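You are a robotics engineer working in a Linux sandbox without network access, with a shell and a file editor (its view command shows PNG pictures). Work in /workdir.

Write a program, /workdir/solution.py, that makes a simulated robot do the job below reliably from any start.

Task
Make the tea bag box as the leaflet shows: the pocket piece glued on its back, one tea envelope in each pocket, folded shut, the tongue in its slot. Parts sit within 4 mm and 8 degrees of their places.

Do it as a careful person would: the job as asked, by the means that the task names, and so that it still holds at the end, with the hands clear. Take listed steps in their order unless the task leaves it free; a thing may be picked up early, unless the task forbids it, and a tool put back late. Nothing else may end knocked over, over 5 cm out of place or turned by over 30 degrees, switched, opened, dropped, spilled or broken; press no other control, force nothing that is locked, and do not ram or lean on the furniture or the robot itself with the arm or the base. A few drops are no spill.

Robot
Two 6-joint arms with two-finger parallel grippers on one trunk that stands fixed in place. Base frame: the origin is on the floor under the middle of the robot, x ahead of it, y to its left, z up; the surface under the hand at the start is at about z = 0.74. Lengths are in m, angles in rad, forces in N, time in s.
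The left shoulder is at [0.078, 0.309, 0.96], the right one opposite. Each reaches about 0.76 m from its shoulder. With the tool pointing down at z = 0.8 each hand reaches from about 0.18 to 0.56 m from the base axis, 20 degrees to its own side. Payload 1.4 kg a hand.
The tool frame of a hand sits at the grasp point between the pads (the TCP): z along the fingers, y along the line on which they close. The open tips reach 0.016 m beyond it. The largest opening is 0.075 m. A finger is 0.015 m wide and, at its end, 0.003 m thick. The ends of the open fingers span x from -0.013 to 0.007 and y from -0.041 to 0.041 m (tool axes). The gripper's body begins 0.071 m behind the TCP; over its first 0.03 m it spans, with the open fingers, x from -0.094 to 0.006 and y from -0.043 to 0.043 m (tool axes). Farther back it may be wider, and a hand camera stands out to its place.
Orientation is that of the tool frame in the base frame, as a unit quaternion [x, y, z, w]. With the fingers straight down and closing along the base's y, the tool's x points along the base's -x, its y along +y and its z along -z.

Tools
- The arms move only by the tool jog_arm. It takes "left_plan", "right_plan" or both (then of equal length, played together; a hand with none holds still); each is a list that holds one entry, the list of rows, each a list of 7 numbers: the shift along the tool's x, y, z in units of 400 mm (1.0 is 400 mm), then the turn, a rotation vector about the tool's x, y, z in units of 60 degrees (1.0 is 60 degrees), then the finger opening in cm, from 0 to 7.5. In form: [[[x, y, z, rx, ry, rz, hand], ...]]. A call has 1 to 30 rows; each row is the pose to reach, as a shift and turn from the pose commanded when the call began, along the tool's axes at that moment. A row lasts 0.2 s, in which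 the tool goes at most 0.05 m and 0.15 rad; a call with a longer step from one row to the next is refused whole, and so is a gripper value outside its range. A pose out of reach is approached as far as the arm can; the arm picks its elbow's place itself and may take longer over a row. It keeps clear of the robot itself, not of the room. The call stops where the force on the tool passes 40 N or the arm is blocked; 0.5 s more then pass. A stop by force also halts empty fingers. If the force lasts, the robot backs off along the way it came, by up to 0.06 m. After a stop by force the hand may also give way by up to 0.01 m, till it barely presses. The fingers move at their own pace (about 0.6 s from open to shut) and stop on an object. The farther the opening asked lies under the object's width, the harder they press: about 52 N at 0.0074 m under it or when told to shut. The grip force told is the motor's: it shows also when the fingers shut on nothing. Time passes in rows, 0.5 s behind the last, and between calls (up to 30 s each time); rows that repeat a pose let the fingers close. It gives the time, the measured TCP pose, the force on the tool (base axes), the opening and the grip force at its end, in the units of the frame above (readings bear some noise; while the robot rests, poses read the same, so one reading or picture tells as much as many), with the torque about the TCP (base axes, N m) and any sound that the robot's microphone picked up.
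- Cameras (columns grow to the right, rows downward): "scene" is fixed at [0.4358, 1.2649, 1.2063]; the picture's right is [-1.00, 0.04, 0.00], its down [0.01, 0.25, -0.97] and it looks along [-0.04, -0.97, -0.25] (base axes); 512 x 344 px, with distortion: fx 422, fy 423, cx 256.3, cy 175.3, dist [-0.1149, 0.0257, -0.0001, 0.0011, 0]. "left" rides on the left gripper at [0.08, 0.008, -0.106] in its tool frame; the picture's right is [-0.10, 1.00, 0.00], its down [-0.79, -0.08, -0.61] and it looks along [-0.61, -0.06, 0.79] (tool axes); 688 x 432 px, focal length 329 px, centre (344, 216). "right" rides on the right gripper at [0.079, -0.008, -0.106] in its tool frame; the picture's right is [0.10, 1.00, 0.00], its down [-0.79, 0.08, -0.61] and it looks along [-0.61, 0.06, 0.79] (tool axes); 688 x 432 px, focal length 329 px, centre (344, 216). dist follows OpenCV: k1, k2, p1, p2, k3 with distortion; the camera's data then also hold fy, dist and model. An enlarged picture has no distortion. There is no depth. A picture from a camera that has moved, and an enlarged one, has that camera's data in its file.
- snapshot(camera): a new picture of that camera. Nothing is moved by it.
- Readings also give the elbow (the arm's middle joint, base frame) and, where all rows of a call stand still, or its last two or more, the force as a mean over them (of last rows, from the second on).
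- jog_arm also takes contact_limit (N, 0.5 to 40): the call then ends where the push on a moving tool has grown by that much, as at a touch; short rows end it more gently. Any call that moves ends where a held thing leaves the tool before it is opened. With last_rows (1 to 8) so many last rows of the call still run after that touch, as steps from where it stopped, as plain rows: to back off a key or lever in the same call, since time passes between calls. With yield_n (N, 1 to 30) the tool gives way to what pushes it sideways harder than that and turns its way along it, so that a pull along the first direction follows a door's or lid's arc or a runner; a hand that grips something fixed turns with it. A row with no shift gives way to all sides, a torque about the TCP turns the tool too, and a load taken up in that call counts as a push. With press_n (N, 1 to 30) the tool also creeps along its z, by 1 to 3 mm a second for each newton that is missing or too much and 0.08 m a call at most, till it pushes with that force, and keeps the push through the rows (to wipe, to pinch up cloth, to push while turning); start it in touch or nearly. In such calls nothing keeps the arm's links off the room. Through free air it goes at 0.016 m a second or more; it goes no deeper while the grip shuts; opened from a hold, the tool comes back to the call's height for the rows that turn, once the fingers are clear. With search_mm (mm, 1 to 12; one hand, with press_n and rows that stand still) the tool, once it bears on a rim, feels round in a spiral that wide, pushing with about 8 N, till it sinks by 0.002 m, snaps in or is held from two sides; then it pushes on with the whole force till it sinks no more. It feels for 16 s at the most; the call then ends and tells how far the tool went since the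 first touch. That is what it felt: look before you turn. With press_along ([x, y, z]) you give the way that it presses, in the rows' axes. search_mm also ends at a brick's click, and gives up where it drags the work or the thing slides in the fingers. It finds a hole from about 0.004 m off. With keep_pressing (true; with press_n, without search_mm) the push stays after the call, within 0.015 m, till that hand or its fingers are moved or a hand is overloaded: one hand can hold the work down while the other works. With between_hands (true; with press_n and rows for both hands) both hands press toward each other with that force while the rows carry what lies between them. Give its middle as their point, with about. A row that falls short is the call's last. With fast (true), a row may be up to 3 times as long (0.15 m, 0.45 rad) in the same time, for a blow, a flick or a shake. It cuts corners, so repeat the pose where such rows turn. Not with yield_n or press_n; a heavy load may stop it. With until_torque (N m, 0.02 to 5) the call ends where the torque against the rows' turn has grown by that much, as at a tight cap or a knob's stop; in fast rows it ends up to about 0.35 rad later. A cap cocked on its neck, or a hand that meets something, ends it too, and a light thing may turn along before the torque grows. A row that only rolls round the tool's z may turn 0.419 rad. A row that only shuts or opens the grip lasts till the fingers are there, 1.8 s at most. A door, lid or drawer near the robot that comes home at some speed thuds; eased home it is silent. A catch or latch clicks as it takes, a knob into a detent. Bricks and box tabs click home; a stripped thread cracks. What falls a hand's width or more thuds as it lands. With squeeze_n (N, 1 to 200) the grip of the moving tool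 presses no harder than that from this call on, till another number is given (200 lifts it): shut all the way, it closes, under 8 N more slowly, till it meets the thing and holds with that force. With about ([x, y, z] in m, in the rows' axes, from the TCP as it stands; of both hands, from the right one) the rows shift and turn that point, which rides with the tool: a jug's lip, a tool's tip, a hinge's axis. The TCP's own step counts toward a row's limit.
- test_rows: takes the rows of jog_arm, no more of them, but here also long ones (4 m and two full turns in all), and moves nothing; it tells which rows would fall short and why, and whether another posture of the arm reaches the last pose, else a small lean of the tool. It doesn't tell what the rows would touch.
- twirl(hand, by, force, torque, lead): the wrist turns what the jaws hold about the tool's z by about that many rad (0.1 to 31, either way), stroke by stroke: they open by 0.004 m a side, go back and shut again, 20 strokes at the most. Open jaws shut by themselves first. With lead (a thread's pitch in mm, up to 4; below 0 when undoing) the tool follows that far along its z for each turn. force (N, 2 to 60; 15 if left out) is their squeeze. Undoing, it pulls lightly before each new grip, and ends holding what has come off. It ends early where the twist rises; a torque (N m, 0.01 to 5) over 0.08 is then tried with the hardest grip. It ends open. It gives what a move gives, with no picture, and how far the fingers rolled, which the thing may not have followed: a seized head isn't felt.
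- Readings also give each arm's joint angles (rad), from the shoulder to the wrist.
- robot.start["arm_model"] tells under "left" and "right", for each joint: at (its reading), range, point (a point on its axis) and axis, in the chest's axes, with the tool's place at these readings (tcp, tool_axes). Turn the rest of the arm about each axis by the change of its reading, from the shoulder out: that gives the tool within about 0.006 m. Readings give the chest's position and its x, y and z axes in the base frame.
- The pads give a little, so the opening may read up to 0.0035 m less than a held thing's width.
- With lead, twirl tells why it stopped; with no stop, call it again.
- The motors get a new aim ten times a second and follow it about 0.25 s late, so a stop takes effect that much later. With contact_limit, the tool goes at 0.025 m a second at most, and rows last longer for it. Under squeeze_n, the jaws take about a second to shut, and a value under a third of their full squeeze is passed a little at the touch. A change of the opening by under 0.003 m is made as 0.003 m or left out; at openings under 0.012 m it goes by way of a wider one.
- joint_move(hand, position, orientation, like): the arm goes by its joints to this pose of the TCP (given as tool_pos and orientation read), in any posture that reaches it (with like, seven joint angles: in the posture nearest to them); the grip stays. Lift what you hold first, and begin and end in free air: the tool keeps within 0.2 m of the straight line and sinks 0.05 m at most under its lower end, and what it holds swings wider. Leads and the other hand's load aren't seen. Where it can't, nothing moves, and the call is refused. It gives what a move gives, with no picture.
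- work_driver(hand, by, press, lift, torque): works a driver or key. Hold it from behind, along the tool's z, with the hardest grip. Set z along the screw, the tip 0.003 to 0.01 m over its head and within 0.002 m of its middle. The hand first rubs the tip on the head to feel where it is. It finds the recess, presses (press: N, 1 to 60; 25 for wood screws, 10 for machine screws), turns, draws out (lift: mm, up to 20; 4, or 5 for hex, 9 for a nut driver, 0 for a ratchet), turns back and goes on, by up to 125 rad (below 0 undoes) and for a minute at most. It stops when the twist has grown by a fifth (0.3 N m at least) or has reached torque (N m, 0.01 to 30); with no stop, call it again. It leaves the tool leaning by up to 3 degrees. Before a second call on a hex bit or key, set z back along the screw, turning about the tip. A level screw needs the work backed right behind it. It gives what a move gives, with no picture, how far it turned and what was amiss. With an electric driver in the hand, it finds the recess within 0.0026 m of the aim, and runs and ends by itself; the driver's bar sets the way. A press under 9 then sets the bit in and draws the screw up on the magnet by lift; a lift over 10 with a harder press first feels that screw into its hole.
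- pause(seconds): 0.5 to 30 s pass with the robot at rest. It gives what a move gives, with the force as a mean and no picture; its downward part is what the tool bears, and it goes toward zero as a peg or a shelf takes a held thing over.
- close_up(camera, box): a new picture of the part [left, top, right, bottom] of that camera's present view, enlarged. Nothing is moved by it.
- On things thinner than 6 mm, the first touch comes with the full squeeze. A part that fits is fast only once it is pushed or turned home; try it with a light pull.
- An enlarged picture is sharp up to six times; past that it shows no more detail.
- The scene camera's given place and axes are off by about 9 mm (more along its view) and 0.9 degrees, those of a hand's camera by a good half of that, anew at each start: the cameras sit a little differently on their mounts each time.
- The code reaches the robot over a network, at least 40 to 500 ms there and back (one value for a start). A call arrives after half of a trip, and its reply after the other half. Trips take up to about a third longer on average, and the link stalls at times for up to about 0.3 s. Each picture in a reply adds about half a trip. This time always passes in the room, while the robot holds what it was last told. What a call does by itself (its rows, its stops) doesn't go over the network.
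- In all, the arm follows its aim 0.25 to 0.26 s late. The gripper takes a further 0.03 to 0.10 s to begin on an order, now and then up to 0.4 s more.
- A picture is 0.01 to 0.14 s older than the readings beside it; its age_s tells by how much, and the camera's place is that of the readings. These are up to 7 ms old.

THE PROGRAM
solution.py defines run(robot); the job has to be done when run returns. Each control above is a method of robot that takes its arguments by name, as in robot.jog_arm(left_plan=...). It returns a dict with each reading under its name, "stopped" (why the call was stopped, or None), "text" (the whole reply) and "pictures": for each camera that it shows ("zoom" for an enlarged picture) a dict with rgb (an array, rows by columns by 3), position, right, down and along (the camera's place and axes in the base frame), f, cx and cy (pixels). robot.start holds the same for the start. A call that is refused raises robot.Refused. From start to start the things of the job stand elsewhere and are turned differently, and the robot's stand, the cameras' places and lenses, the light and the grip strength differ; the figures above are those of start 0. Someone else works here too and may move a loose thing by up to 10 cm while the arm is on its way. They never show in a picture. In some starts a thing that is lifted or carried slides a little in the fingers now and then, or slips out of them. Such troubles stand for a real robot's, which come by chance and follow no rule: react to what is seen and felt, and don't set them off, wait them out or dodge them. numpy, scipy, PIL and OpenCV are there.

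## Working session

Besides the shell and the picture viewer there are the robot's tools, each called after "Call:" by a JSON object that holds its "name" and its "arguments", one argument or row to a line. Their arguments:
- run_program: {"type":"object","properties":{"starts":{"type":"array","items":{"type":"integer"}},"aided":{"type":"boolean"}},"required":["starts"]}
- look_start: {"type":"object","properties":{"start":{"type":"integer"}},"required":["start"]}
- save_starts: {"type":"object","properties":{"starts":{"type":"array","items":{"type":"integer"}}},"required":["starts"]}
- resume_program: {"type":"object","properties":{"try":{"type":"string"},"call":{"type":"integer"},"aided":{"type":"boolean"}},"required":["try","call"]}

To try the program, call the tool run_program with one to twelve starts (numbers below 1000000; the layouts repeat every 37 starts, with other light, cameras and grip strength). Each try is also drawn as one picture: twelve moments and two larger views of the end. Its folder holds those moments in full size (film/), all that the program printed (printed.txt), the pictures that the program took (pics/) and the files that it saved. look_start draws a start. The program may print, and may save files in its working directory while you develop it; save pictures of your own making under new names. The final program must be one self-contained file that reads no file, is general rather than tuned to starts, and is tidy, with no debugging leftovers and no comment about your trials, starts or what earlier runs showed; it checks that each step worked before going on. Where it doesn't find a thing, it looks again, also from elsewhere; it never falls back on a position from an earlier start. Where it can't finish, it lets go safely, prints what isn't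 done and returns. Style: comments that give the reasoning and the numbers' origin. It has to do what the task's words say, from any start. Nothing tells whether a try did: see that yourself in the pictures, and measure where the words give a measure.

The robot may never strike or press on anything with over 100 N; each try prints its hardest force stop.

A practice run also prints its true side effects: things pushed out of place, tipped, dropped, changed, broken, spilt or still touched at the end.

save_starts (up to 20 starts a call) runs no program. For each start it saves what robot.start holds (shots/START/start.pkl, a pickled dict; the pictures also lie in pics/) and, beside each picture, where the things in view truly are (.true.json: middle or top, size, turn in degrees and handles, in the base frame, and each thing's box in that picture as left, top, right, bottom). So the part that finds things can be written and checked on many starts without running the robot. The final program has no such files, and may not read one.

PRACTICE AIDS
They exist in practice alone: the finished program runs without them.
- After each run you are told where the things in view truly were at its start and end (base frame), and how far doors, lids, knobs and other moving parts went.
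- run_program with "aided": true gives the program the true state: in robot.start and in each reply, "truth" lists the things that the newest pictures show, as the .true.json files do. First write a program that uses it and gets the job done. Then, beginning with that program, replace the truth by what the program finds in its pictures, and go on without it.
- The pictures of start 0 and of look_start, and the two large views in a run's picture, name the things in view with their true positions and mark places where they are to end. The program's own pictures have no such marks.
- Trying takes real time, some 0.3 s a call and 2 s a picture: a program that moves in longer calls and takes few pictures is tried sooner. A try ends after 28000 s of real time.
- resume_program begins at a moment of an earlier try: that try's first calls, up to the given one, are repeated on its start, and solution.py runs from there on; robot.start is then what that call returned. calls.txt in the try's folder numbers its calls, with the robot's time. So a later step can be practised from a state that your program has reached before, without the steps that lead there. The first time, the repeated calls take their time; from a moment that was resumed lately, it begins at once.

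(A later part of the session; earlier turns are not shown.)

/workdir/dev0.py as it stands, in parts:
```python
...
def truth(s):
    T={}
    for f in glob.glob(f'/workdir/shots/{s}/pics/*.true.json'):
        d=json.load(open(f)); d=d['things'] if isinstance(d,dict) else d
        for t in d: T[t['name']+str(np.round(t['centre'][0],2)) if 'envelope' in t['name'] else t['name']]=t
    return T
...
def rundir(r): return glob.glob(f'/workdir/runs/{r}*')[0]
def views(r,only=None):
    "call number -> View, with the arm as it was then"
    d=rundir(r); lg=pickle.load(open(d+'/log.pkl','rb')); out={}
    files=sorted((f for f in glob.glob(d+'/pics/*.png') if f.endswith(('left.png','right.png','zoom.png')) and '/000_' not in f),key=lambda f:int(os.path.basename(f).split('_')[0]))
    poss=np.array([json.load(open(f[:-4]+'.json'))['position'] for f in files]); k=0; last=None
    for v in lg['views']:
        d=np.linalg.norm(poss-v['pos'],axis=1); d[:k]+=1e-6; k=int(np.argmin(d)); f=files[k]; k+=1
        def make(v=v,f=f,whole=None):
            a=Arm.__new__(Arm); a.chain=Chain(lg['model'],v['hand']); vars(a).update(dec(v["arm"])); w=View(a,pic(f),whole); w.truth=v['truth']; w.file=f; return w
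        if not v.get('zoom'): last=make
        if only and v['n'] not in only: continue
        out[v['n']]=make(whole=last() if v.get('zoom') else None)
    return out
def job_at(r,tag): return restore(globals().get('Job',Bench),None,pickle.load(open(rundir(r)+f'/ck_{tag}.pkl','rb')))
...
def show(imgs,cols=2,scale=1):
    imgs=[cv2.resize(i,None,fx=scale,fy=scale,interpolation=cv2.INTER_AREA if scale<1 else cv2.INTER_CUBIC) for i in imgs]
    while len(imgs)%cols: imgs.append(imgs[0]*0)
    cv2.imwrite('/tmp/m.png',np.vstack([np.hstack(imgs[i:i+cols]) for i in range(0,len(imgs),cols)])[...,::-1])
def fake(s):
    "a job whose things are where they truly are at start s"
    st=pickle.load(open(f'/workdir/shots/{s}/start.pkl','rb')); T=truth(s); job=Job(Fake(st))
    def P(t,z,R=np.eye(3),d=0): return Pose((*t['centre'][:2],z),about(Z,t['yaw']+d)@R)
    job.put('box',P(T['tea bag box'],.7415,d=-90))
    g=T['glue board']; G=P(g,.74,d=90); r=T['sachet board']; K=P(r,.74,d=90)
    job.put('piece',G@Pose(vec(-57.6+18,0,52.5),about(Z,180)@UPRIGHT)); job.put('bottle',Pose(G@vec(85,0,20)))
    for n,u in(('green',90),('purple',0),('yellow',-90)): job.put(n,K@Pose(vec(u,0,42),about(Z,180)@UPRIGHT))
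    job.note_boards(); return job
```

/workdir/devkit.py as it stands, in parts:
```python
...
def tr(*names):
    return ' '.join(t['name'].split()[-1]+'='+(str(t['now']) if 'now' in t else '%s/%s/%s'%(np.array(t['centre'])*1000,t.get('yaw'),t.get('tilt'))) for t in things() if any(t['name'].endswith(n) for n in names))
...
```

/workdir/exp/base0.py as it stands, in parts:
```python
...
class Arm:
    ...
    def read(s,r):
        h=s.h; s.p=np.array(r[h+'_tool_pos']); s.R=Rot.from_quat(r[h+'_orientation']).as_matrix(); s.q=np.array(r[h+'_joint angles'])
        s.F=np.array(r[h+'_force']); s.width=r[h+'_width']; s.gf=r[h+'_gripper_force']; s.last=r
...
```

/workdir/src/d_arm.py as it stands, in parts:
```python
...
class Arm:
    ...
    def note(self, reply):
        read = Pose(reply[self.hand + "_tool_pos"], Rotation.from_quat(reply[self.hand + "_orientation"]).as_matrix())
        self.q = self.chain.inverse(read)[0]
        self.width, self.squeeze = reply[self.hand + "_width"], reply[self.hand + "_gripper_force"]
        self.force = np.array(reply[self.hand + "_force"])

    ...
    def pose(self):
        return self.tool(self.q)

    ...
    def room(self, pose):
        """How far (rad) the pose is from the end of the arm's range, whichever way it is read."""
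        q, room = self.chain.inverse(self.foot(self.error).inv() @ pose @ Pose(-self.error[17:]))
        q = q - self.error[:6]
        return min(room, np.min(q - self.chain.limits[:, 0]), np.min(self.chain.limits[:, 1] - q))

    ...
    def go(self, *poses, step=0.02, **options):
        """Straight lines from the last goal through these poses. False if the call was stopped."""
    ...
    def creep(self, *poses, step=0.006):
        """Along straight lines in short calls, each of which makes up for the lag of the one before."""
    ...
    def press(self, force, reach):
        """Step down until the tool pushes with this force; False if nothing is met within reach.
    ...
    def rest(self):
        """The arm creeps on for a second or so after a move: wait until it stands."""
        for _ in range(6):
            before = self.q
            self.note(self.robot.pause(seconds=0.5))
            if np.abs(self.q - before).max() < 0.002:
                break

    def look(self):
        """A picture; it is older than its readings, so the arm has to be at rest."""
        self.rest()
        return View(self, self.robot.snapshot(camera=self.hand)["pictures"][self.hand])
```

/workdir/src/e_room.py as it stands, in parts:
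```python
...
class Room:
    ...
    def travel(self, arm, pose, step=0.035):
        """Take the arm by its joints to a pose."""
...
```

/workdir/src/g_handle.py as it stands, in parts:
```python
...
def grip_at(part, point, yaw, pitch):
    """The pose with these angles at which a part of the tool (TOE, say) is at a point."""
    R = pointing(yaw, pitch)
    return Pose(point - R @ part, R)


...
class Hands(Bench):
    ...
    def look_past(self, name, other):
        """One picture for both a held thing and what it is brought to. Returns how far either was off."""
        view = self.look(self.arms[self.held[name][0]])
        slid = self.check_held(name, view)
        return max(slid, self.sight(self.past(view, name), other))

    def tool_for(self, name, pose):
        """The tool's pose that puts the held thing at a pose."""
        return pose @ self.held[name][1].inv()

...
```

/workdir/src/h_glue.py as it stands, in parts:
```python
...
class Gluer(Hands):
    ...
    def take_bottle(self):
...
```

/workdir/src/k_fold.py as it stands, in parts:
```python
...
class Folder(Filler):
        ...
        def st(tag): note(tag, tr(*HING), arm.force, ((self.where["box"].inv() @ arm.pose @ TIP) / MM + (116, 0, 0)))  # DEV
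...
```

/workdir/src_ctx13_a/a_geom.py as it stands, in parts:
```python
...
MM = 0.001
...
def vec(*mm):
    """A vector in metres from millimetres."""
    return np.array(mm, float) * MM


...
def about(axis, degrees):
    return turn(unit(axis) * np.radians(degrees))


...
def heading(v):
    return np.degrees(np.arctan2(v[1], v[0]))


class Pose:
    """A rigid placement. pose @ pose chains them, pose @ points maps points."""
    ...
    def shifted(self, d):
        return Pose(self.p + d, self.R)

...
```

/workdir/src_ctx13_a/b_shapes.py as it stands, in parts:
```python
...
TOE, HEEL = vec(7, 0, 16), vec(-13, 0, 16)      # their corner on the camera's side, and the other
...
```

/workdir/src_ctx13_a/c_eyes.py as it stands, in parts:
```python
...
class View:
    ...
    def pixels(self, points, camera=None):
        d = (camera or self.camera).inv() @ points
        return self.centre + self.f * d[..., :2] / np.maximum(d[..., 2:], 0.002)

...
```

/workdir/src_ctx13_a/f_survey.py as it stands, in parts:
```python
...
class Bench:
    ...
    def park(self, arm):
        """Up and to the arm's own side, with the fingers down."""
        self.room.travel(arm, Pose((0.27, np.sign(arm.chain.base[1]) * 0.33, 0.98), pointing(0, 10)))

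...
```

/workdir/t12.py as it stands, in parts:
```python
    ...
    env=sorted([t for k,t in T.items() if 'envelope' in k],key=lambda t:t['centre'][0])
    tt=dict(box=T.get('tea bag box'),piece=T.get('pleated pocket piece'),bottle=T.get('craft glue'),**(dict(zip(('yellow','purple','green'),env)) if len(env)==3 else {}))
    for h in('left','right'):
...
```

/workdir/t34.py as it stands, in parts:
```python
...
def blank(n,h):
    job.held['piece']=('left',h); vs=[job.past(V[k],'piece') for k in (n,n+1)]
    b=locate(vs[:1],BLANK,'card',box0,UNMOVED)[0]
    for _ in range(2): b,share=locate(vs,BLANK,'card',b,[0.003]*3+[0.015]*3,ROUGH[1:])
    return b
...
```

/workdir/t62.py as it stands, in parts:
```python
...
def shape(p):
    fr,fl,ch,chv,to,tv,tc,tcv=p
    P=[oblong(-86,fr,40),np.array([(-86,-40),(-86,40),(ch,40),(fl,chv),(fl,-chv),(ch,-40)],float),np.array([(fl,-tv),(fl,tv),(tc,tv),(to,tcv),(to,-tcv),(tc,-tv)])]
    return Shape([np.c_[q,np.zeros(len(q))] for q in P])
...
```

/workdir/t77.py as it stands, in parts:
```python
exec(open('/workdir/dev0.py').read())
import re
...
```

```bash
cd /workdir && cat src/f_survey.py
```

```text
# ------------------------------------------------------------------------------------------------
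# Finding the things, and calibrating the arms on the flat blank.
# ------------------------------------------------------------------------------------------------
UPRIGHT = about(Y, 90)          # x down, and z (the inside, or the label) level
BOARD_TOP = TABLE + 0.008
# How each thing can stand or lie: its shape and its pose, apart from its place and heading.
STANCES = {
    "box": [(BLANK, Pose(Z * (TABLE + CARD * MM)))],
    "piece": [(PIECE, Pose(Z * (BOARD_TOP + 0.0445), UPRIGHT)), (PIECE, Pose(Z * TABLE))],
    "bottle": [(HOLSTERED, Pose(Z * (BOARD_TOP + 0.012)))],
    "hole": [(HOLE, Pose(Z * (BOARD_TOP + 0.012)))],
    **{colour: [(RACKED, Pose(Z * (BOARD_TOP + 0.034), UPRIGHT)), (ENVELOPE, Pose(Z * (TABLE + 0.0025)))]
       for colour in ORDER}}
COLOURS = {"box": "card", "piece": "card", "bottle": "pale", "hole": "dark", **{colour: colour for colour in ORDER}}


BLANK_ENDS = [np.array([(u, v, 0) for v in range(-30, 31, 10)]) * MM for u in (-116, FRONT_END)]
BLANK_MARKS = np.array([(u, v, 0) for u in (-116, 25, FRONT_END) for v in (-40, 40)]) * MM


def facing(point, R, distance):
    """The pose with these axes at which the hand's camera has the point at some distance, in the
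    upper middle of its picture (22 degrees off the fingers' line), where the fingers hide nothing."""
    return Pose(point - R @ (vec(80, 0, -106) + distance * np.array([-0.375, 0, 0.927])), R)


class Bench:
    """The two arms, the room, and where each thing was last seen."""

    def __init__(self, robot):
        self.robot = robot
        self.arms = {hand: Arm(robot, hand) for hand in ("left", "right")}
        self.left, self.right = self.arms["left"], self.arms["right"]
        self.room = Room(self.arms)
        self.where = {}
        self.angles = FLAT.copy()       # the creases' angles, degrees
        self.glued = False

    def stance(self, name, pose):
        """The shape that a thing shows in a pose, and the pose set exactly upright or flat."""
        shape, stance = max(STANCES[name], key=lambda entry: entry[1].R[2] @ pose.R[2])
        return shape, Pose((*pose.p[:2], stance.p[2]), about(Z, heading(pose.R[:, 1]) - 90) @ stance.R)

    def model(self, name, pose):
        """The shape that a thing shows in a pose, and its points."""
        if name == "box":
            shape = BOX if self.glued else BLANK
            return shape, shape.folded(self.angles)
        shape = self.stance(name, pose)[0]
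        return shape, shape.points

    def put(self, name, pose):
        """Note where a thing is; None if it is in a hand or has become part of the box."""
        if name in ORDER and pose is not None and pose.R[0, 2] > 0.5:
            pose = pose @ Pose(R=about(X, 180))         # in the rack, the labels face the robot
        self.where[name] = pose
        self.room.blocks.pop(name, None)
        if pose is not None:
            self.room.blocks[name] = block(pose, self.model(name, pose)[1])

    def screened(self, view):
        """A view with the other arm left out."""
        other = self.room.other(view.arm)
        corners = np.array([(x, y, z) for x in (-1, 1) for y in (-1, 1) for z in (-1, 1)]) * 0.85
        for ball in other.balls(other.q)[0]:
            view.hide(ball[:3] + corners * ball[3])
        near = np.sign((other.pose.inv() @ view.camera.p)[1])
        for side in (near,) if len(other.load) else (1, -1):      # the far finger is behind what the hand holds
            view.hide(other.pose @ finger_points(side, other.width), None, 4)
        return view

    def look(self, arm):
        return self.screened(arm.look())

    def enlarge(self, view, points, camera=None):
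        """A close-up of some points of a view, at most six times enlarged."""
        size, pixels = np.array(view.hidden.shape[::-1]), view.pixels(points, camera)
        half = size / 2 * np.clip(np.max((np.ptp(pixels, axis=0) + 16) / size), 1 / 6, 1)
        middle = np.clip((pixels.min(0) + pixels.max(0)) / 2, half, size - half)
        reply = self.robot.close_up(camera=view.arm.hand, box=[int(n) for n in np.r_[middle - half, middle + half]])
        return self.screened(View(view.arm, reply["pictures"]["zoom"], view))

    def park(self, arm):
        """Up and to the arm's own side, with the fingers down."""
        self.room.travel(arm, Pose((0.27, np.sign(arm.chain.base[1]) * 0.33, 0.98), pointing(0, 10)))

    def plausible(self, name, p):
        """Whether a thing can be at p. At first the glue board is on the blank's left and the rack on
        its right; later nothing is behind the leaflet's foot, whose drawings would pass for parts."""
        if "far side" in self.room.blocks:
            return 0.15 < p[0] < self.room.blocks["far side"][0].p[0] - self.room.blocks["far side"][1][0] - 0.04 and abs(p[1]) < 0.6
        if name == "box" or "box" not in self.where:
            return name == "box" and 0.2 < p[0] < 0.65 and abs(p[1]) < 0.28
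        dx, dy = (p - self.where["box"].p)[:2]
        if name == "bottle":
            return "piece" in self.where and 0.06 < np.linalg.norm((p - self.where["piece"].p)[:2]) < 0.25 and -0.1 < dx < 0.2 and 0.14 < dy < 0.42
        return abs(dx) < 0.2 and 0.13 < (dy if name == "piece" else -dy) < 0.42

    def spot(self, view, name, stances=None):
        """(score, pose) of the best match for a thing anywhere in a picture; the score is 0 if none."""
        colour, best = COLOURS[name], (0.0, None)
        mask = view.mask(colour)
        if name == "box" or name in ORDER:             # white labels and the flap's white lining
            mask |= view.mask("white") & cv2.dilate(mask, np.ones((15, 15), np.uint8))
        for _, stance in stances or STANCES[name]:
            shape, points = self.model(name, stance)
            turns = [0] if name in ("bottle", "hole") else range(0, 180 if name in ORDER else 360, 10)
            tried = []
            for overlap, pose in search(view, shape, points, mask, [stance], turns, lambda p: self.plausible(name, p)):
                if overlap < 0.4 or len(tried) == 4:
                    break
                if any(np.linalg.norm(pose.minus(p) * (20, 20, 20, 1, 1, 1)) < 0.6 for p in tried):
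                    continue
                tried.append(pose)
                pose, share = locate([view], shape, colour, pose, ROUGHLY_ON_TABLE, points=points)
                if name != "box" or self.right_way_round(view, pose):
                    score = share * min(1, overlap / 0.7) * min(1, 0.2 + view.shown(pose @ points))
                    best = max(best, (score, pose), key=lambda entry: entry[0])
        return best

    def right_way_round(self, view, pose):
        """The blank's two ends look much alike in outline, but the flap's inside is mostly white."""
        lining = np.array([(u, v, 0) for u in range(-110, -90, 2) for v in range(-30, 31, 2)]) * MM
        lining = pose @ panel_frames(self.angles)[FLAP + 1] @ lining
        white = sample(view.mask("white"), view.pixels(lining), 0).mean()
        return white > 0.2 * max(view.shown(lining), 0.4) or (self.glued and view.shown(lining) < 0.4)

    def survey_poses(self, arm):
        """Views of the whole table from high up, the likeliest first."""
        side = np.sign(arm.chain.base[1])
        return [Pose((x, side * y, z), pointing(side * yaw, pitch)) for x, y, z, yaw, pitch in (
            (0.28, 0.17, 0.98, 0, 0), (0.34, 0.27, 1.0, 0, 10), (0.25, 0.26, 1.0, -40, -5),
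            (0.36, 0.15, 1.0, 35, 5), (0.4, 0.2, 1.02, -20, 20))]

    def find(self, names, arms, untouched=False):
        """Look over the table until each of the named things has been seen well."""
        best = {name: (0.0, None) for name in names}
        for k in range(5):
            for arm in arms:
                if all(score > 0.7 for score, _ in best.values()):
                    break
                try:
                    self.room.travel(arm, self.survey_poses(arm)[k])
                except Trouble:
                    continue
                view = self.look(arm)
                for name in names:
                    if best[name][0] > 0.85:
                        continue
                    best[name] = max(best[name], self.spot(view, name, STANCES[name][:1] if untouched else None), key=lambda entry: entry[0])
                    note("  spot", arm.hand, name, *best[name])  # DEV
                    if best[name][0] > 0.45:
                        self.put(name, best[name][1])
        for name, (score, _) in best.items():
            if score <= 0.45:
                raise Trouble(f"the {name} is not to be seen")

    def sight(self, view, name):
        """Bring a thing's pose up to date from a picture; returns how far it was from where it was thought."""
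        before = self.where[name]
        shape, points = self.model(name, before)
        pose, share = locate([view], shape, COLOURS[name], self.stance(name, before)[1], points=points)
        if np.linalg.norm(pose.p - before.p) < 0.008 and share > 0.5:
            # It has not been moved, so what this picture leaves open is to stay as it was.
            pose, share = max((pose, share - 0.1), locate([view], shape, COLOURS[name], self.stance(name, before)[1], UNMOVED, points=points),
                              key=lambda entry: entry[1])
        elif share < 0.7:
            score, found = self.spot(view, name)
            if score > max(share, 0.5):
                shape, points = self.model(name, found)
                pose, share = locate([view], shape, COLOURS[name], self.stance(name, found)[1], points=points)
        note("  sight", name, share, pose, pose.minus(before)[:3] / MM)  # DEV
        if share < 0.5:
            raise Trouble(f"the {name} is not where it was")
        self.put(name, pose)
        return np.linalg.norm(self.where[name] @ points - before @ points, axis=1).mean()

    def close_look(self, arm, name):
        """A picture of a thing from close by."""
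        points = self.where[name] @ self.model(name, self.where[name])[1]
        middle, beside = (points.min(0) + points.max(0)) / 2, self.room.other(arm).bulk()
        ahead = heading(middle - arm.chain.base)
        poses = [facing(middle, pointing(ahead + yaw, pitch), distance)
                 for distance in (0.24, 0.28) for yaw in (0, -30, 30, -60, 60) for pitch in (10, 25, 40)]
        self.room.travel(arm, first_good(poses, lambda p: self.room.ease(arm, [p], beside=beside) / 1.5, f"look at the {name}"))
        return self.look(arm)

    def survey(self):
        """Raise the hands, find the blank, calibrate on it, and then find everything else."""
        for arm in self.arms.values():
            arm.opening = 7.5
            arm.go(arm.pose.shifted(Z * np.clip(0.95 - arm.pose.p[2], 0.001, 0.15)))
        self.find(["box"], [self.left, self.right])
        # Until they have been seen, the things on the boards are given all the space they can be in.
        x, y, _ = self.where["box"].p
        self.room.blocks.update({"left side": block(Pose(), [(0.2, y + 0.11, 0.7), (1.0, 0.8, 0.87)]),
                                 "right side": block(Pose(), [(0.2, y - 0.11, 0.7), (1.0, -0.8, 0.82)]),
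                                 "middle": block(Pose(), [(0.2, -0.8, 0.7), (1.0, 0.8, 0.76)]),
                                 "leaflet": block(Pose((x + 0.17, y, TABLE), about(Y, 25)), [(0, -0.4, 0), (0.3, 0.4, 0.3)])})
        self.calibrate()
        self.find(["piece"], [self.left], True)
        # The bottle is pale and hard to pick out from afar: it is looked at where it should be, behind the piece.
        self.put("bottle", Pose((*(self.where["piece"] @ vec(0, 0, -124.6))[:2], BOARD_TOP + 0.012)))
        self.sight(self.close_look(self.left, "bottle"), "bottle")
        self.find(ORDER, [self.right], True)
        del self.room.blocks["right side"], self.room.blocks["middle"]
        self.note_boards()

    def note_boards(self):
        """The boards (300 x 120 mm) lie under their things. The leaflet's stand (420 mm wide, leaning
        back) and the tea things are behind and beside them; all of that space is left alone."""
        where, blocks = self.where, self.room.blocks
        bottle, far, near = where["bottle"].p, where["green"].p, where["yellow"].p
        glue = Pose((*bottle[:2], TABLE), about(Z, heading(bottle - where["piece"] @ vec(0, 0, 18))))
        rack = Pose((*(far + near)[:2] / 2, TABLE), about(Z, heading(far - near)))
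        blocks["holder"] = block(glue, [vec(-22, -22, 0), vec(22, 22, 50)])
        glue = glue @ Pose(vec(-85, 0, 0))
        blocks["glue board"], blocks["rack"] = block(glue, BOARD.points), block(rack, BOARD.points)
        for u in (-90, 0, 90):
            blocks[f"bars {u}"] = block(rack, [vec(u - 10, -36, 0), vec(u + 10, 36, 26)])
        x, y = (glue.p + rack.p)[:2] / 2
        blocks["leaflet"] = block(Pose((x + 0.17, y - 0.07, TABLE), about(Y, 25)), [(0, -0.25, 0), (0.3, 0.25, 0.3)])
        blocks["far side"] = block(Pose(), [(x + 0.23, -0.7, 0.7), (1.0, 0.8, 0.9)])
        blocks["left side"] = block(Pose(), [(0.2, glue.p[1] + 0.13, 0.7), (1.0, 0.8, 0.80)])

    def views_of_blank(self, arm, count):
        """[(view, the pixels of the blank's marks)], in postures that differ as much as they can. Both ends of
        the blank have to show, and the first view leaves the widest margin round it."""
        other, view, found, taken = self.room.other(arm), self.look(arm), [], []
        for k in range(count + 4):
            if k < 2:
                blank, margin = self.where["box"], 18 if k else 45
                corners = blank @ (np.array([(u, v, 0) for u in (-124 - margin, 173 + margin)
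                                             for v in (-40 - margin, 0, 40 + margin)]) * MM)
                poses = [facing(blank @ vec(u, v, 0), pointing(yaw, pitch, roll), distance) for u, v, yaw, pitch, roll, distance
                         in np.random.default_rng(0).uniform((-50, -40, -150, -45, -50, 0.19), (100, 40, 150, 50, 50, 0.35), (2500, 6))]
                # From behind x = 0.18 the plate under the arms would be in the way.
                poses = [p for p in poses if (p @ arm.mount()).p[0] > 0.18 and arm.room(p) > 0.15]
                shown = np.array([view.shown(corners, p @ arm.mount()) for p in poses])
                poses = [(s, p) for s, p in zip(shown, poses)
                         if s > 0.6 and self.room.ease(arm, [p], beside=other.bulk()) > 1.5]
                if not poses:
                    raise Trouble(f"the {arm.hand} hand has no room to look at the blank")
                shown, joints = np.array([s for s, _ in poses]), np.array([arm.joints_for(p) for _, p in poses])
            if taken:
                apart = np.linalg.norm((joints[:, None] - taken) * (2, 1.5, 1.5, 1, 1, 0.5), axis=2).min(1)
                choice = np.argmax(apart * shown ** 3)
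            else:
                choice = np.argmax(shown - 0.2 * np.array([p.R[2, 2] for _, p in poses]))
            taken.append(joints[choice])
            self.room.travel(arm, poses[choice][1])
            view = self.look(arm)
            score, pose = self.spot(view, "box")
            if score > 0.5:
                pose, share = locate([view], BLANK, "card", pose, (0.02, 0.02, 0.02, 0.05, 0.05, 0.1))
                if k == 0:
                    self.put("box", self.stance("box", pose)[1])
                if share > 0.8 and min(view.shown(pose @ end) for end in BLANK_ENDS) > 0.4:
                    found.append((view, view.pixels(pose @ BLANK_MARKS)))
            note("  view", arm.hand, len(poses), shown[choice], score, pose, len(found))  # DEV
            if len(found) == count:
                break
        if len(found) < count - 3:
            raise Trouble("the blank is not where it was seen")
        return found

    def fit_errors(self, seen):
        """Fit both arms' errors and the blank's place to the blank's corners in many pictures, and to
        the fingertips, which show how the cameras sit on the hands."""
        blank, n = self.where["box"], len(ERROR_SPREAD)
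        part = {self.left: slice(0, n), self.right: slice(n, 2 * n)}
        tips = [(views[0], fingertips(views)) for views in ([view for view, _ in seen if view.arm is arm] for arm in part)]
        spread = np.r_[ERROR_SPREAD, ERROR_SPREAD, 0.03, 0.03, 0.1]

        def blank_at(x):
            return Pose((*(blank.p[:2] + x[-3:-1]), TABLE + CARD * MM), about(Z, blank.yaw + np.degrees(x[-1])))

        def misses(x):
            """In units of their scatter: 1 px for the corners, since the joints have play."""
            result = [view.pixels(blank_at(x) @ BLANK_MARKS, view.arm.camera(view.q, x[part[view.arm]])) - pixels
                      for view, pixels in seen]
            for view, pixels in tips:
                a, b = view.pixels([apex(-1, view.opening), apex(1, view.opening)], view.arm.mount(x[part[view.arm]])) - pixels
                result.append(np.r_[(a + b) / 0.3, (a - b) / 0.5])
            return result

        x = np.zeros(len(spread))
        for loss in ("linear", "soft_l1"):
            x = spread * least_squares(lambda s: np.concatenate([m.ravel() for m in misses(s * spread)] + [s]),
                                       x / spread, loss=loss, f_scale=2, max_nfev=6).x
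        scatter = [np.sqrt(np.mean(m ** 2)) for m in misses(x)[:len(seen)]]
        note("calibrated", blank_at(x), np.percentile(scatter, (50, 80, 100)), *misses(x)[len(seen):])  # DEV
        if np.percentile(scatter, 85) > 3:
            raise Trouble("the pictures of the blank do not agree")
        for arm in part:
            arm.error = x[part[arm]]
            arm.goal = arm.tool(arm.command - arm.trim)
            note("  ", arm.hand, np.degrees(arm.error[:6]), arm.error[6:11] / MM, arm.error[11:14] / MM, np.degrees(arm.error[14:17]), arm.error[17:] / MM)  # DEV
        self.put("box", blank_at(x))

    def calibrate(self):
        seen = []
        for arm in (self.right, self.left):
            self.park(self.room.other(arm))
            seen += self.views_of_blank(arm, 12)
        self.fit_errors(seen)
```

```bash
cd /workdir && ls shots | tr '\n' ' '; cat > t80.py <<'E'
exec(open('/workdir/dev0.py').read())
imgs=[]
for s in range(20):
    T=truth(s); st=pickle.load(open(f'shots/{s}/start.pkl','rb'))
    xs=np.arange(0.75,0.05,-0.004); ys=np.arange(0.62,-0.62,-0.004)
    P=np.stack(np.meshgrid(xs,ys,indexing='ij'),-1); P=np.dstack([P,np.full(P.shape[:2],.74)])
    out=np.zeros((*P.shape[:2],3),np.uint8)
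    for h in('left','right'):
        c=st['pictures'][h]; d=P-c['position']; z=d@c['along']; u=c['cx']+c['f']*(d@c['right'])/z; v=c['cy']+c['f']*(d@c['down'])/z
        im=cv2.remap(np.asarray(c['rgb']),u.astype('f4'),v.astype('f4'),cv2.INTER_LINEAR); im[z<0]=0
        m=im.astype(int).sum(2)>out.astype(int).sum(2); out[m]=im[m]
    r=int((0.75-0.24)/0.004); out[r,::4]=(0,255,255)
    cv2.putText(out,str(s),(2,14),0,.5,(255,255,0)); imgs.append(out)
    print(s,{k:(np.round(v['centre'][:2],3),v['yaw']) for k,v in T.items() if k in('glue board','sachet board','tea bag box')}, [k for k in T if not k.startswith('tea ') and 'board' not in k and k not in('craft glue',)])
show(imgs,4)
E
python3 t80.py
```

```text
0 1 10 11 12 13 14 15 16 17 18 19 2 3 37 38 39 4 40 41 42 5 6 7 8 9 0 {'tea bag box': (array([0.43, 0.03]), 63.0), 'sachet board': (array([ 0.4 , -0.22]), -110.0), 'glue board': (array([0.44, 0.33]), -93.0)} ['pleated pocket piece', 'linen tray', 'leaflet']
1 {'tea bag box': (array([0.42, 0.05]), -130.0), 'sachet board': (array([ 0.38, -0.23]), -95.0), 'glue board': (array([0.39, 0.33]), -99.0)} ['pleated pocket piece']
2 {'tea bag box': (array([0.35, 0.01]), -46.0), 'sachet board': (array([ 0.38, -0.21]), -82.0), 'glue board': (array([0.39, 0.29]), -110.0)} ['pleated pocket piece']
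3 {'tea bag box': (array([0.5 , 0.05]), -164.0), 'sachet board': (array([ 0.48, -0.2 ]), -97.0), 'glue board': (array([0.49, 0.34]), -71.0)} ['pleated pocket piece']
4 {'tea bag box': (array([0.43, 0.13]), 125.0), 'glue board': (array([0.41, 0.38]), -100.0), 'sachet board': (array([ 0.43, -0.12]), -88.0)} ['pleated pocket piece']
5 {'tea bag box': (array([0.42, 0.02]), -64.0), 'sachet board': (array([ 0.43, -0.22]), -80.0), 'glue board': (array([0.46, 0.27]), -96.0)} ['pleated pocket piece', 'leaflet']
6 {'tea bag box': (array([0.51, 0.04]), -47.0), 'glue board': (array([0.51, 0.35]), -91.0), 'sachet board': (array([ 0.47, -0.21]), -85.0)} ['pleated pocket piece']
7 {'tea bag box': (array([ 0.36, -0.05]), -110.0), 'sachet board': (array([ 0.33, -0.29]), -89.0), 'glue board': (array([0.33, 0.25]), -85.0)} ['pleated pocket piece', 'leaflet']
8 {'tea bag box': (array([ 0.35, -0.01]), 42.0), 'sachet board': (array([ 0.38, -0.26]), -88.0), 'glue board': (array([0.35, 0.26]), -81.0)} ['pleated pocket piece', 'leaflet']
9 {'tea bag box': (array([ 0.39, -0.11]), -68.0), 'glue board': (array([0.38, 0.22]), -71.0), 'sachet board': (array([ 0.39, -0.33]), -82.0)} ['pleated pocket piece', 'linen tray']
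10 {'tea bag box': (array([0.52, 0.1 ]), 83.0), 'glue board': (array([0.54, 0.41]), -116.0), 'sachet board': (array([ 0.54, -0.13]), -87.0)} ['pleated pocket piece']
11 {'tea bag box': (array([ 0.37, -0.03]), 175.0), 'sachet board': (array([ 0.32, -0.27]), -98.0), 'glue board': (array([0.33, 0.24]), -83.0)} ['pleated pocket piece', 'leaflet']
12 {'tea bag box': (array([0.36, 0.09]), 175.0), 'sachet board': (array([ 0.34, -0.17]), -89.0), 'glue board': (array([0.32, 0.38]), -104.0)} ['pleated pocket piece', 'leaflet']
13 {'tea bag box': (array([0.5 , 0.07]), 134.0), 'glue board': (array([0.48, 0.32]), -74.0), 'sachet board': (array([ 0.49, -0.17]), -87.0)} ['pleated pocket piece']
14 {'tea bag box': (array([0.47, 0.04]), -138.0), 'glue board': (array([0.46, 0.32]), -95.0), 'sachet board': (array([ 0.44, -0.19]), -87.0)} ['pleated pocket piece']
15 {'tea bag box': (array([0.49, 0.07]), -112.0), 'glue board': (array([0.45, 0.33]), -89.0), 'sachet board': (array([ 0.48, -0.2 ]), -92.0)} ['pleated pocket piece']
16 {'tea bag box': (array([ 0.47, -0.08]), 53.0), 'glue board': (array([0.47, 0.24]), -66.0), 'sachet board': (array([ 0.49, -0.34]), -83.0)} ['pleated pocket piece', 'linen tray']
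17 {'tea bag box': (array([0.41, 0.02]), 3.0), 'sachet board': (array([ 0.43, -0.24]), -88.0), 'glue board': (array([0.41, 0.27]), -91.0)} ['pleated pocket piece']
18 {'tea bag box': (array([0.36, 0.06]), 107.0), 'sachet board': (array([ 0.32, -0.23]), -99.0), 'glue board': (array([0.34, 0.33]), -74.0)} ['pleated pocket piece', 'leaflet']
19 {'tea bag box': (array([0.32, 0.14]), 118.0), 'sachet board': (array([ 0.33, -0.12]), -78.0), 'glue board': (array([0.34, 0.37]), -82.0)} ['pleated pocket piece', 'leaflet']
```

View /tmp/m.png

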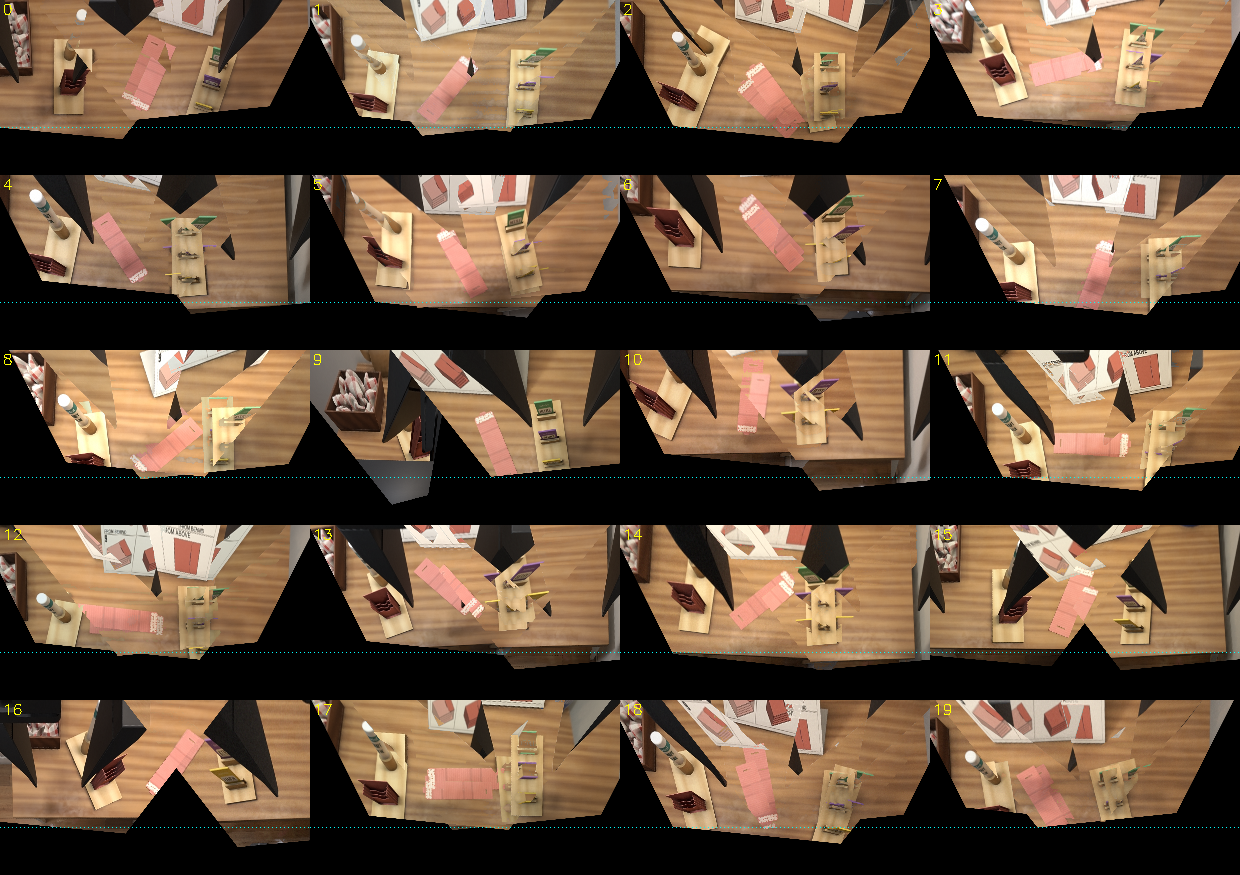

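```bash
cd /workdir && cat > t81.py <<'E'
exec(open('/workdir/dev0.py').read())
lg=pickle.load(open(rundir('083_start6')+'/log.pkl','rb'))
print([v['n'] for v in lg['views'] if 220<v['n']<345])
V=views('083_start6',[v['n'] for v in lg['views'] if 220<v['n']<345])
job=job_at('083_start6','s3'); box=job.where['box']
def top(v,ur=(-135,185),vr=(-60,60),s=4):
    us=np.arange(*ur,1/s); vs=np.arange(*vr,1/s)[::-1]
    P=np.dstack([*np.meshgrid(us,vs),np.zeros((len(vs),len(us)))])*MM
    px=v.pixels((box@P.reshape(-1,3))).reshape(len(vs),len(us),2).astype('f4')
    return cv2.remap(v.rgb,px[...,0],px[...,1],cv2.INTER_CUBIC)
show([top(V[n]) for n in (318,)],1)
arm=job.left; held=None
for n,name,kw,r in lg['log']:
    if 240<=n<=254 or 269<=n<=280:
        if 'left_tool_pos' in r: print(n,name,r['left_tool_pos'],r['left_force'])
E
python3 t81.py
```

```text
[222, 226, 232, 235, 238, 241, 244, 256, 262, 265, 268, 271, 288, 315, 318, 322, 327, 337, 338, 341]
240 pause [0.5205, 0.0606, 0.8354] [0.7, 0.0, -0.2]
242 jog_arm [0.5203, 0.0607, 0.8343] [-0.1, 0.4, -0.1]
243 pause [0.5203, 0.0609, 0.8342] [-0.5, -0.3, -0.1]
245 jog_arm [0.5152, 0.0567, 0.8315] [3.0, -1.2, 1.2]
246 jog_arm [0.5092, 0.0512, 0.8316] [-0.3, 0.2, -0.3]
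247 jog_arm [0.5044, 0.0459, 0.8316] [3.4, -1.4, -0.3]
248 jog_arm [0.4982, 0.0411, 0.8318] [2.5, -2.1, 0.2]
249 jog_arm [0.4929, 0.0363, 0.8325] [2.8, -0.9, -0.6]
250 jog_arm [0.4899, 0.0321, 0.8342] [3.4, -2.4, -1.4]
251 jog_arm [0.4835, 0.0271, 0.8335] [3.5, -1.9, -0.8]
252 jog_arm [0.4845, 0.0266, 0.8471] [0.2, 1.1, -2.3]
253 jog_arm [0.5443, 0.036, 0.8724] [-4.2, 1.6, 0.2]
254 pause [0.5443, 0.0361, 0.8726] [-3.4, 1.6, -1.0]
269 jog_arm [0.5437, 0.0342, 0.8349] [0.9, 0.0, 0.5]
270 pause [0.5436, 0.0342, 0.8348] [0.6, 0.5, 1.2]
272 jog_arm [0.5394, 0.0309, 0.8319] [3.5, -1.3, 1.7]
273 jog_arm [0.5332, 0.0236, 0.8323] [3.2, -1.3, -0.5]
274 jog_arm [0.5277, 0.0185, 0.8325] [3.0, -2.3, -0.3]
275 jog_arm [0.5211, 0.0138, 0.8327] [4.5, -1.4, -0.4]
276 jog_arm [0.5174, 0.0106, 0.8331] [3.1, -0.9, -0.5]
277 jog_arm [0.5116, 0.0049, 0.8337] [2.5, -1.3, -0.9]
278 jog_arm [0.5069, 0.0001, 0.8351] [3.1, -1.6, -1.2]
279 jog_arm [0.508, -0.0008, 0.8458] [-0.1, 0.7, -1.9]
280 jog_arm [0.5964, 0.347, 0.8939] [1.0, -1.1, 0.7]
```

View /tmp/m.png

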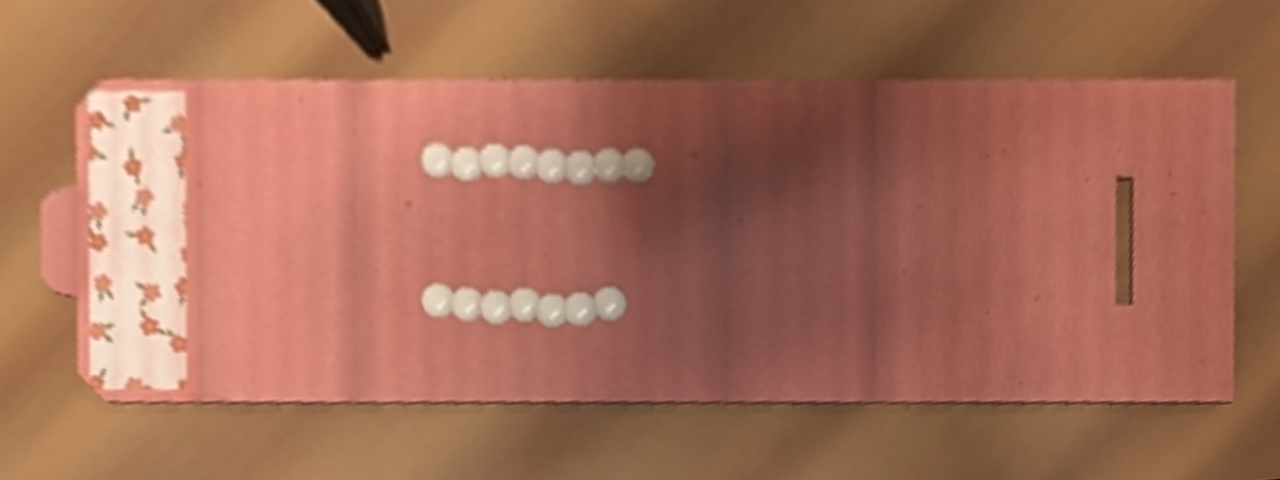

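```bash
cd /workdir && cat build.py; cat > m35.py <<'E'
def drag(job,tag,d):
    arm=job.right; blank=job.where['box']
    def tips(pose,u):
        point=pose@vec(u,0,0); return grip_at(HEEL,point,heading(point-arm.chain.base),20)
    arm.opening=0; u=115; job.room.travel(arm,tips(blank,u).shifted(Z*.05)); job.look(arm); note(tag,'before',tr('box'))
    arm.creep(tips(blank,u).shifted(Z*.004),step=.015); arm.press(5,.012); d=blank.R@vec(d,0,0)
    for share in np.linspace(0,1,4)[1:]:
        arm.go(tips(blank.shifted(d*share),u).shifted(Z*(arm.goal@HEEL-blank.p)[2])); arm.press(5,.004)
    arm.go(arm.goal.shifted(Z*.05)); job.look(arm); note(tag,'after',tr('box'))
def bead(job,v,u0,u1):
    arm=job.left; ahead=heading(job.where['box'].p-arm.chain.base)
    def nozzle(u,w): return job.tool_for('bottle',Pose(job.where['box']@vec(u,v,w),about(Z,ahead)))
    job.room.travel(arm,nozzle(u0,40)); job.look_past('bottle','box'); arm.creep(nozzle(u0,8),step=.015); arm.creep(nozzle(u0,2),step=.002); arm.rest()
    if u1!=u0: arm.creep(nozzle(u1,1.8),step=.008)
    arm.go(nozzle(u1,15)); job.look(arm)
def main(job):
    job.take_bottle()
    for b in VARIANT: bead(job,*b)
    job.park(job.left); job.robot.pause(seconds=30); drag(job,str(VARIANT),25)
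VARIANT=[(18,-25,25)]
E
python3 build.py m35.py 083_start6 s2
```

```text
# build.py main.py [run tag]: dev build -> solution.py ; build.py final -> the deliverable
import sys,glob,re,base64,zlib,pickle
src=''.join(open(f).read() for f in sorted(glob.glob('/workdir/src/[a-y]_*.py')))
if sys.argv[1]=='final':
    out=''.join(l for l in (src+open('/workdir/src/z_run.py').read()).splitlines(True) if not l.rstrip().endswith('# DEV'))
else:
    c=''
    if len(sys.argv)>2:
        d=glob.glob(f'/workdir/runs/{sys.argv[2]}*')[0]; raw=open(f'{d}/ck_{sys.argv[3]}.pkl','rb').read(); c=base64.b64encode(zlib.compress(raw)).decode(); print('resume',d.split('/')[-1],'call',pickle.loads(raw)['n'])
    out=src+open('/workdir/devkit.py').read()+f'CHECKPOINT={c!r}\n'+open(sys.argv[1]).read()
compile(out,'solution.py','exec'); open('/workdir/solution.py','w').write(out)
resume 083_start6 call 181
```

Call:
{"name": "resume_program", "arguments": {
  "try": "083_start6",
  "call": 181,
  "aided": true
}}

```text
start 6: the program ran to its end; ended at 355 s after 78 calls; force stops 0; side effects: cozy glue is still touched; picture: runs/084_start6/film.png
truly, at the start (base frame, m): tea bag box middle [0.51, 0.035, 0.741], turned -47.0 degrees; pleated pocket piece middle [0.454, 0.349, 0.792], turned -91.0 degrees; tea envelope middle [0.565, -0.205, 0.782], turned -85.0 degrees; tea envelope middle [0.385, -0.22, 0.782], turned -85.0 degrees; tea envelope middle [0.475, -0.212, 0.782], turned -85.0 degrees; tea bag box bottom middle [0.463, -0.009, 0.741], turned to 0.0 degrees (shut 90.0, open 0.0); tea bag box front middle [0.417, -0.053, 0.741], turned to 0.0 degrees (shut 90.0, open 0.0); tea bag box top middle [0.558, 0.081, 0.741], turned to 0.0 degrees (shut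 90.0, open 0.0); tea bag box flap middle [0.583, 0.105, 0.741], turned to 0.0 degrees (shut 90.0, open 0.0); tea bag box tongue middle [0.598, 0.118, 0.741], turned to 0.0 degrees (shut 90.0, open 0.0); glue board middle [0.512, 0.348, 0.765], turned -91.0 degrees; craft glue middle [0.597, 0.346, 0.814], turned -91.0 degrees; sachet board middle [0.475, -0.212, 0.753], turned -85.0 degrees
truly, at the end (base frame, m): tea bag box middle [0.503, 0.027, 0.741], turned -47.0 degrees; pleated pocket piece middle [0.321, 0.193, 0.758], turned 162.0 degrees; tea envelope middle [0.565, -0.205, 0.782], turned -85.0 degrees; tea envelope middle [0.385, -0.22, 0.782], turned -85.0 degrees; tea envelope middle [0.475, -0.212, 0.782], turned -85.0 degrees; craft glue middle [0.261, 0.335, 0.955], turned -95.0 degrees; tea bag box front middle [0.41, -0.061, 0.741], turned to 0.0 degrees (shut 90.0, open 0.0); tea bag box bottom middle [0.456, -0.017, 0.741], turned to -0.0 degrees (shut 90.0, open 0.0); sachet board middle [0.475, -0.212, 0.753], turned -85.0 degrees; tea bag box top middle [0.551, 0.073, 0.741], turned to 0.1 degrees (shut 90.0, open 0.0); tea bag box flap middle [0.576, 0.096, 0.741], turned to -0.0 degrees (shut 90.0, open 0.0); tea bag box tongue middle [0.59, 0.11, 0.741], turned to -0.0 degrees (shut 90.0, open 0.0); glue board middle [0.512, 0.348, 0.765], turned -91.0 degrees; leaflet middle [0.834, -0.044, 0.873], turned -82.0 degrees
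truly, parts that move: tea bag box bottom turns from 90 (shut) to 0 (open) degrees: 0 at the start, 0 to 0 on the way, -0 at the end; tea bag box front turns from 90 (shut) to 0 (open) degrees: 0 at the start, 0 to 0 on the way, 0 at the end; tea bag box top turns from 90 (shut) to 0 (open) degrees: 0 at the start, 0 to 0.1 on the way, 0.1 at the end; tea bag box flap turns from 90 (shut) to 0 (open) degrees: 0 at the start, 0 to 0 on the way, -0 at the end; tea bag box tongue turns from 90 (shut) to 0 (open) degrees: 0 at the start, 0 to 0 on the way, -0 at the end
```

```bash
cd /workdir && sed -i 's/^VARIANT=.*/VARIANT=[(-18,-25,25)]/' m35.py && python3 build.py m35.py 083_start6 s2
```

```text
resume 083_start6 call 181
```

Call:
{"name": "resume_program", "arguments": {
  "try": "083_start6",
  "call": 181,
  "aided": true
}}

```text
start 6: the program ran to its end; ended at 359 s after 84 calls; force stops 0; side effects: cozy glue is still touched; picture: runs/085_start6/film.png
truly, at the start (base frame, m): tea bag box middle [0.51, 0.035, 0.741], turned -47.0 degrees; pleated pocket piece middle [0.454, 0.349, 0.792], turned -91.0 degrees; tea envelope middle [0.565, -0.205, 0.782], turned -85.0 degrees; tea envelope middle [0.385, -0.22, 0.782], turned -85.0 degrees; tea envelope middle [0.475, -0.212, 0.782], turned -85.0 degrees; tea bag box bottom middle [0.463, -0.009, 0.741], turned to 0.0 degrees (shut 90.0, open 0.0); tea bag box front middle [0.417, -0.053, 0.741], turned to 0.0 degrees (shut 90.0, open 0.0); tea bag box top middle [0.558, 0.081, 0.741], turned to 0.0 degrees (shut 90.0, open 0.0); tea bag box flap middle [0.583, 0.105, 0.741], turned to 0.0 degrees (shut 90.0, open 0.0); tea bag box tongue middle [0.598, 0.118, 0.741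], turned to 0.0 degrees (shut 90.0, open 0.0); glue board middle [0.512, 0.348, 0.765], turned -91.0 degrees; craft glue middle [0.597, 0.346, 0.814], turned -91.0 degrees; sachet board middle [0.475, -0.212, 0.753], turned -85.0 degrees
truly, at the end (base frame, m): tea bag box middle [0.51, 0.035, 0.741], turned -47.0 degrees; pleated pocket piece middle [0.321, 0.193, 0.758], turned 162.0 degrees; tea envelope middle [0.565, -0.205, 0.782], turned -85.0 degrees; tea envelope middle [0.385, -0.22, 0.782], turned -85.0 degrees; tea envelope middle [0.475, -0.212, 0.782], turned -85.0 degrees; craft glue middle [0.262, 0.331, 0.953], turned -96.0 degrees; tea bag box front middle [0.417, -0.053, 0.741], turned to 0.0 degrees (shut 90.0, open 0.0); tea bag box bottom middle [0.463, -0.009, 0.741], turned to 0.0 degrees (shut 90.0, open 0.0); sachet board middle [0.475, -0.212, 0.753], turned -85.0 degrees; tea bag box top middle [0.558, 0.081, 0.741], turned to 0.2 degrees (shut 90.0, open 0.0); tea bag box flap middle [0.583, 0.105, 0.741], turned to -0.0 degrees (shut 90.0, open 0.0); tea bag box tongue middle [0.598, 0.118, 0.741], turned to -0.0 degrees (shut 90.0, open 0.0); glue board middle [0.512, 0.348, 0.765], turned -91.0 degrees; leaflet middle [0.834, -0.044, 0.873], turned -82.0 degrees
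truly, parts that move: tea bag box bottom turns from 90 (shut) to 0 (open) degrees: 0 at the start, 0 to 0.1 on the way, 0 at the end; tea bag box front turns from 90 (shut) to 0 (open) degrees: 0 at the start, 0 to 0 on the way, 0 at the end; tea bag box top turns from 90 (shut) to 0 (open) degrees: 0 at the start, 0 to 0.2 on the way, 0.2 at the end; tea bag box flap turns from 90 (shut) to 0 (open) degrees: 0 at the start, 0 to 0 on the way, -0 at the end; tea bag box tongue turns from 90 (shut) to 0 (open) degrees: 0 at the start, 0 to 0 on the way, -0 at the end
```

```bash
cd /workdir && sed -i 's/^VARIANT=.*/VARIANT=[(-18,-25,-3)]/' m35.py && python3 build.py m35.py 083_start6 s2
```

```text
resume 083_start6 call 181
```

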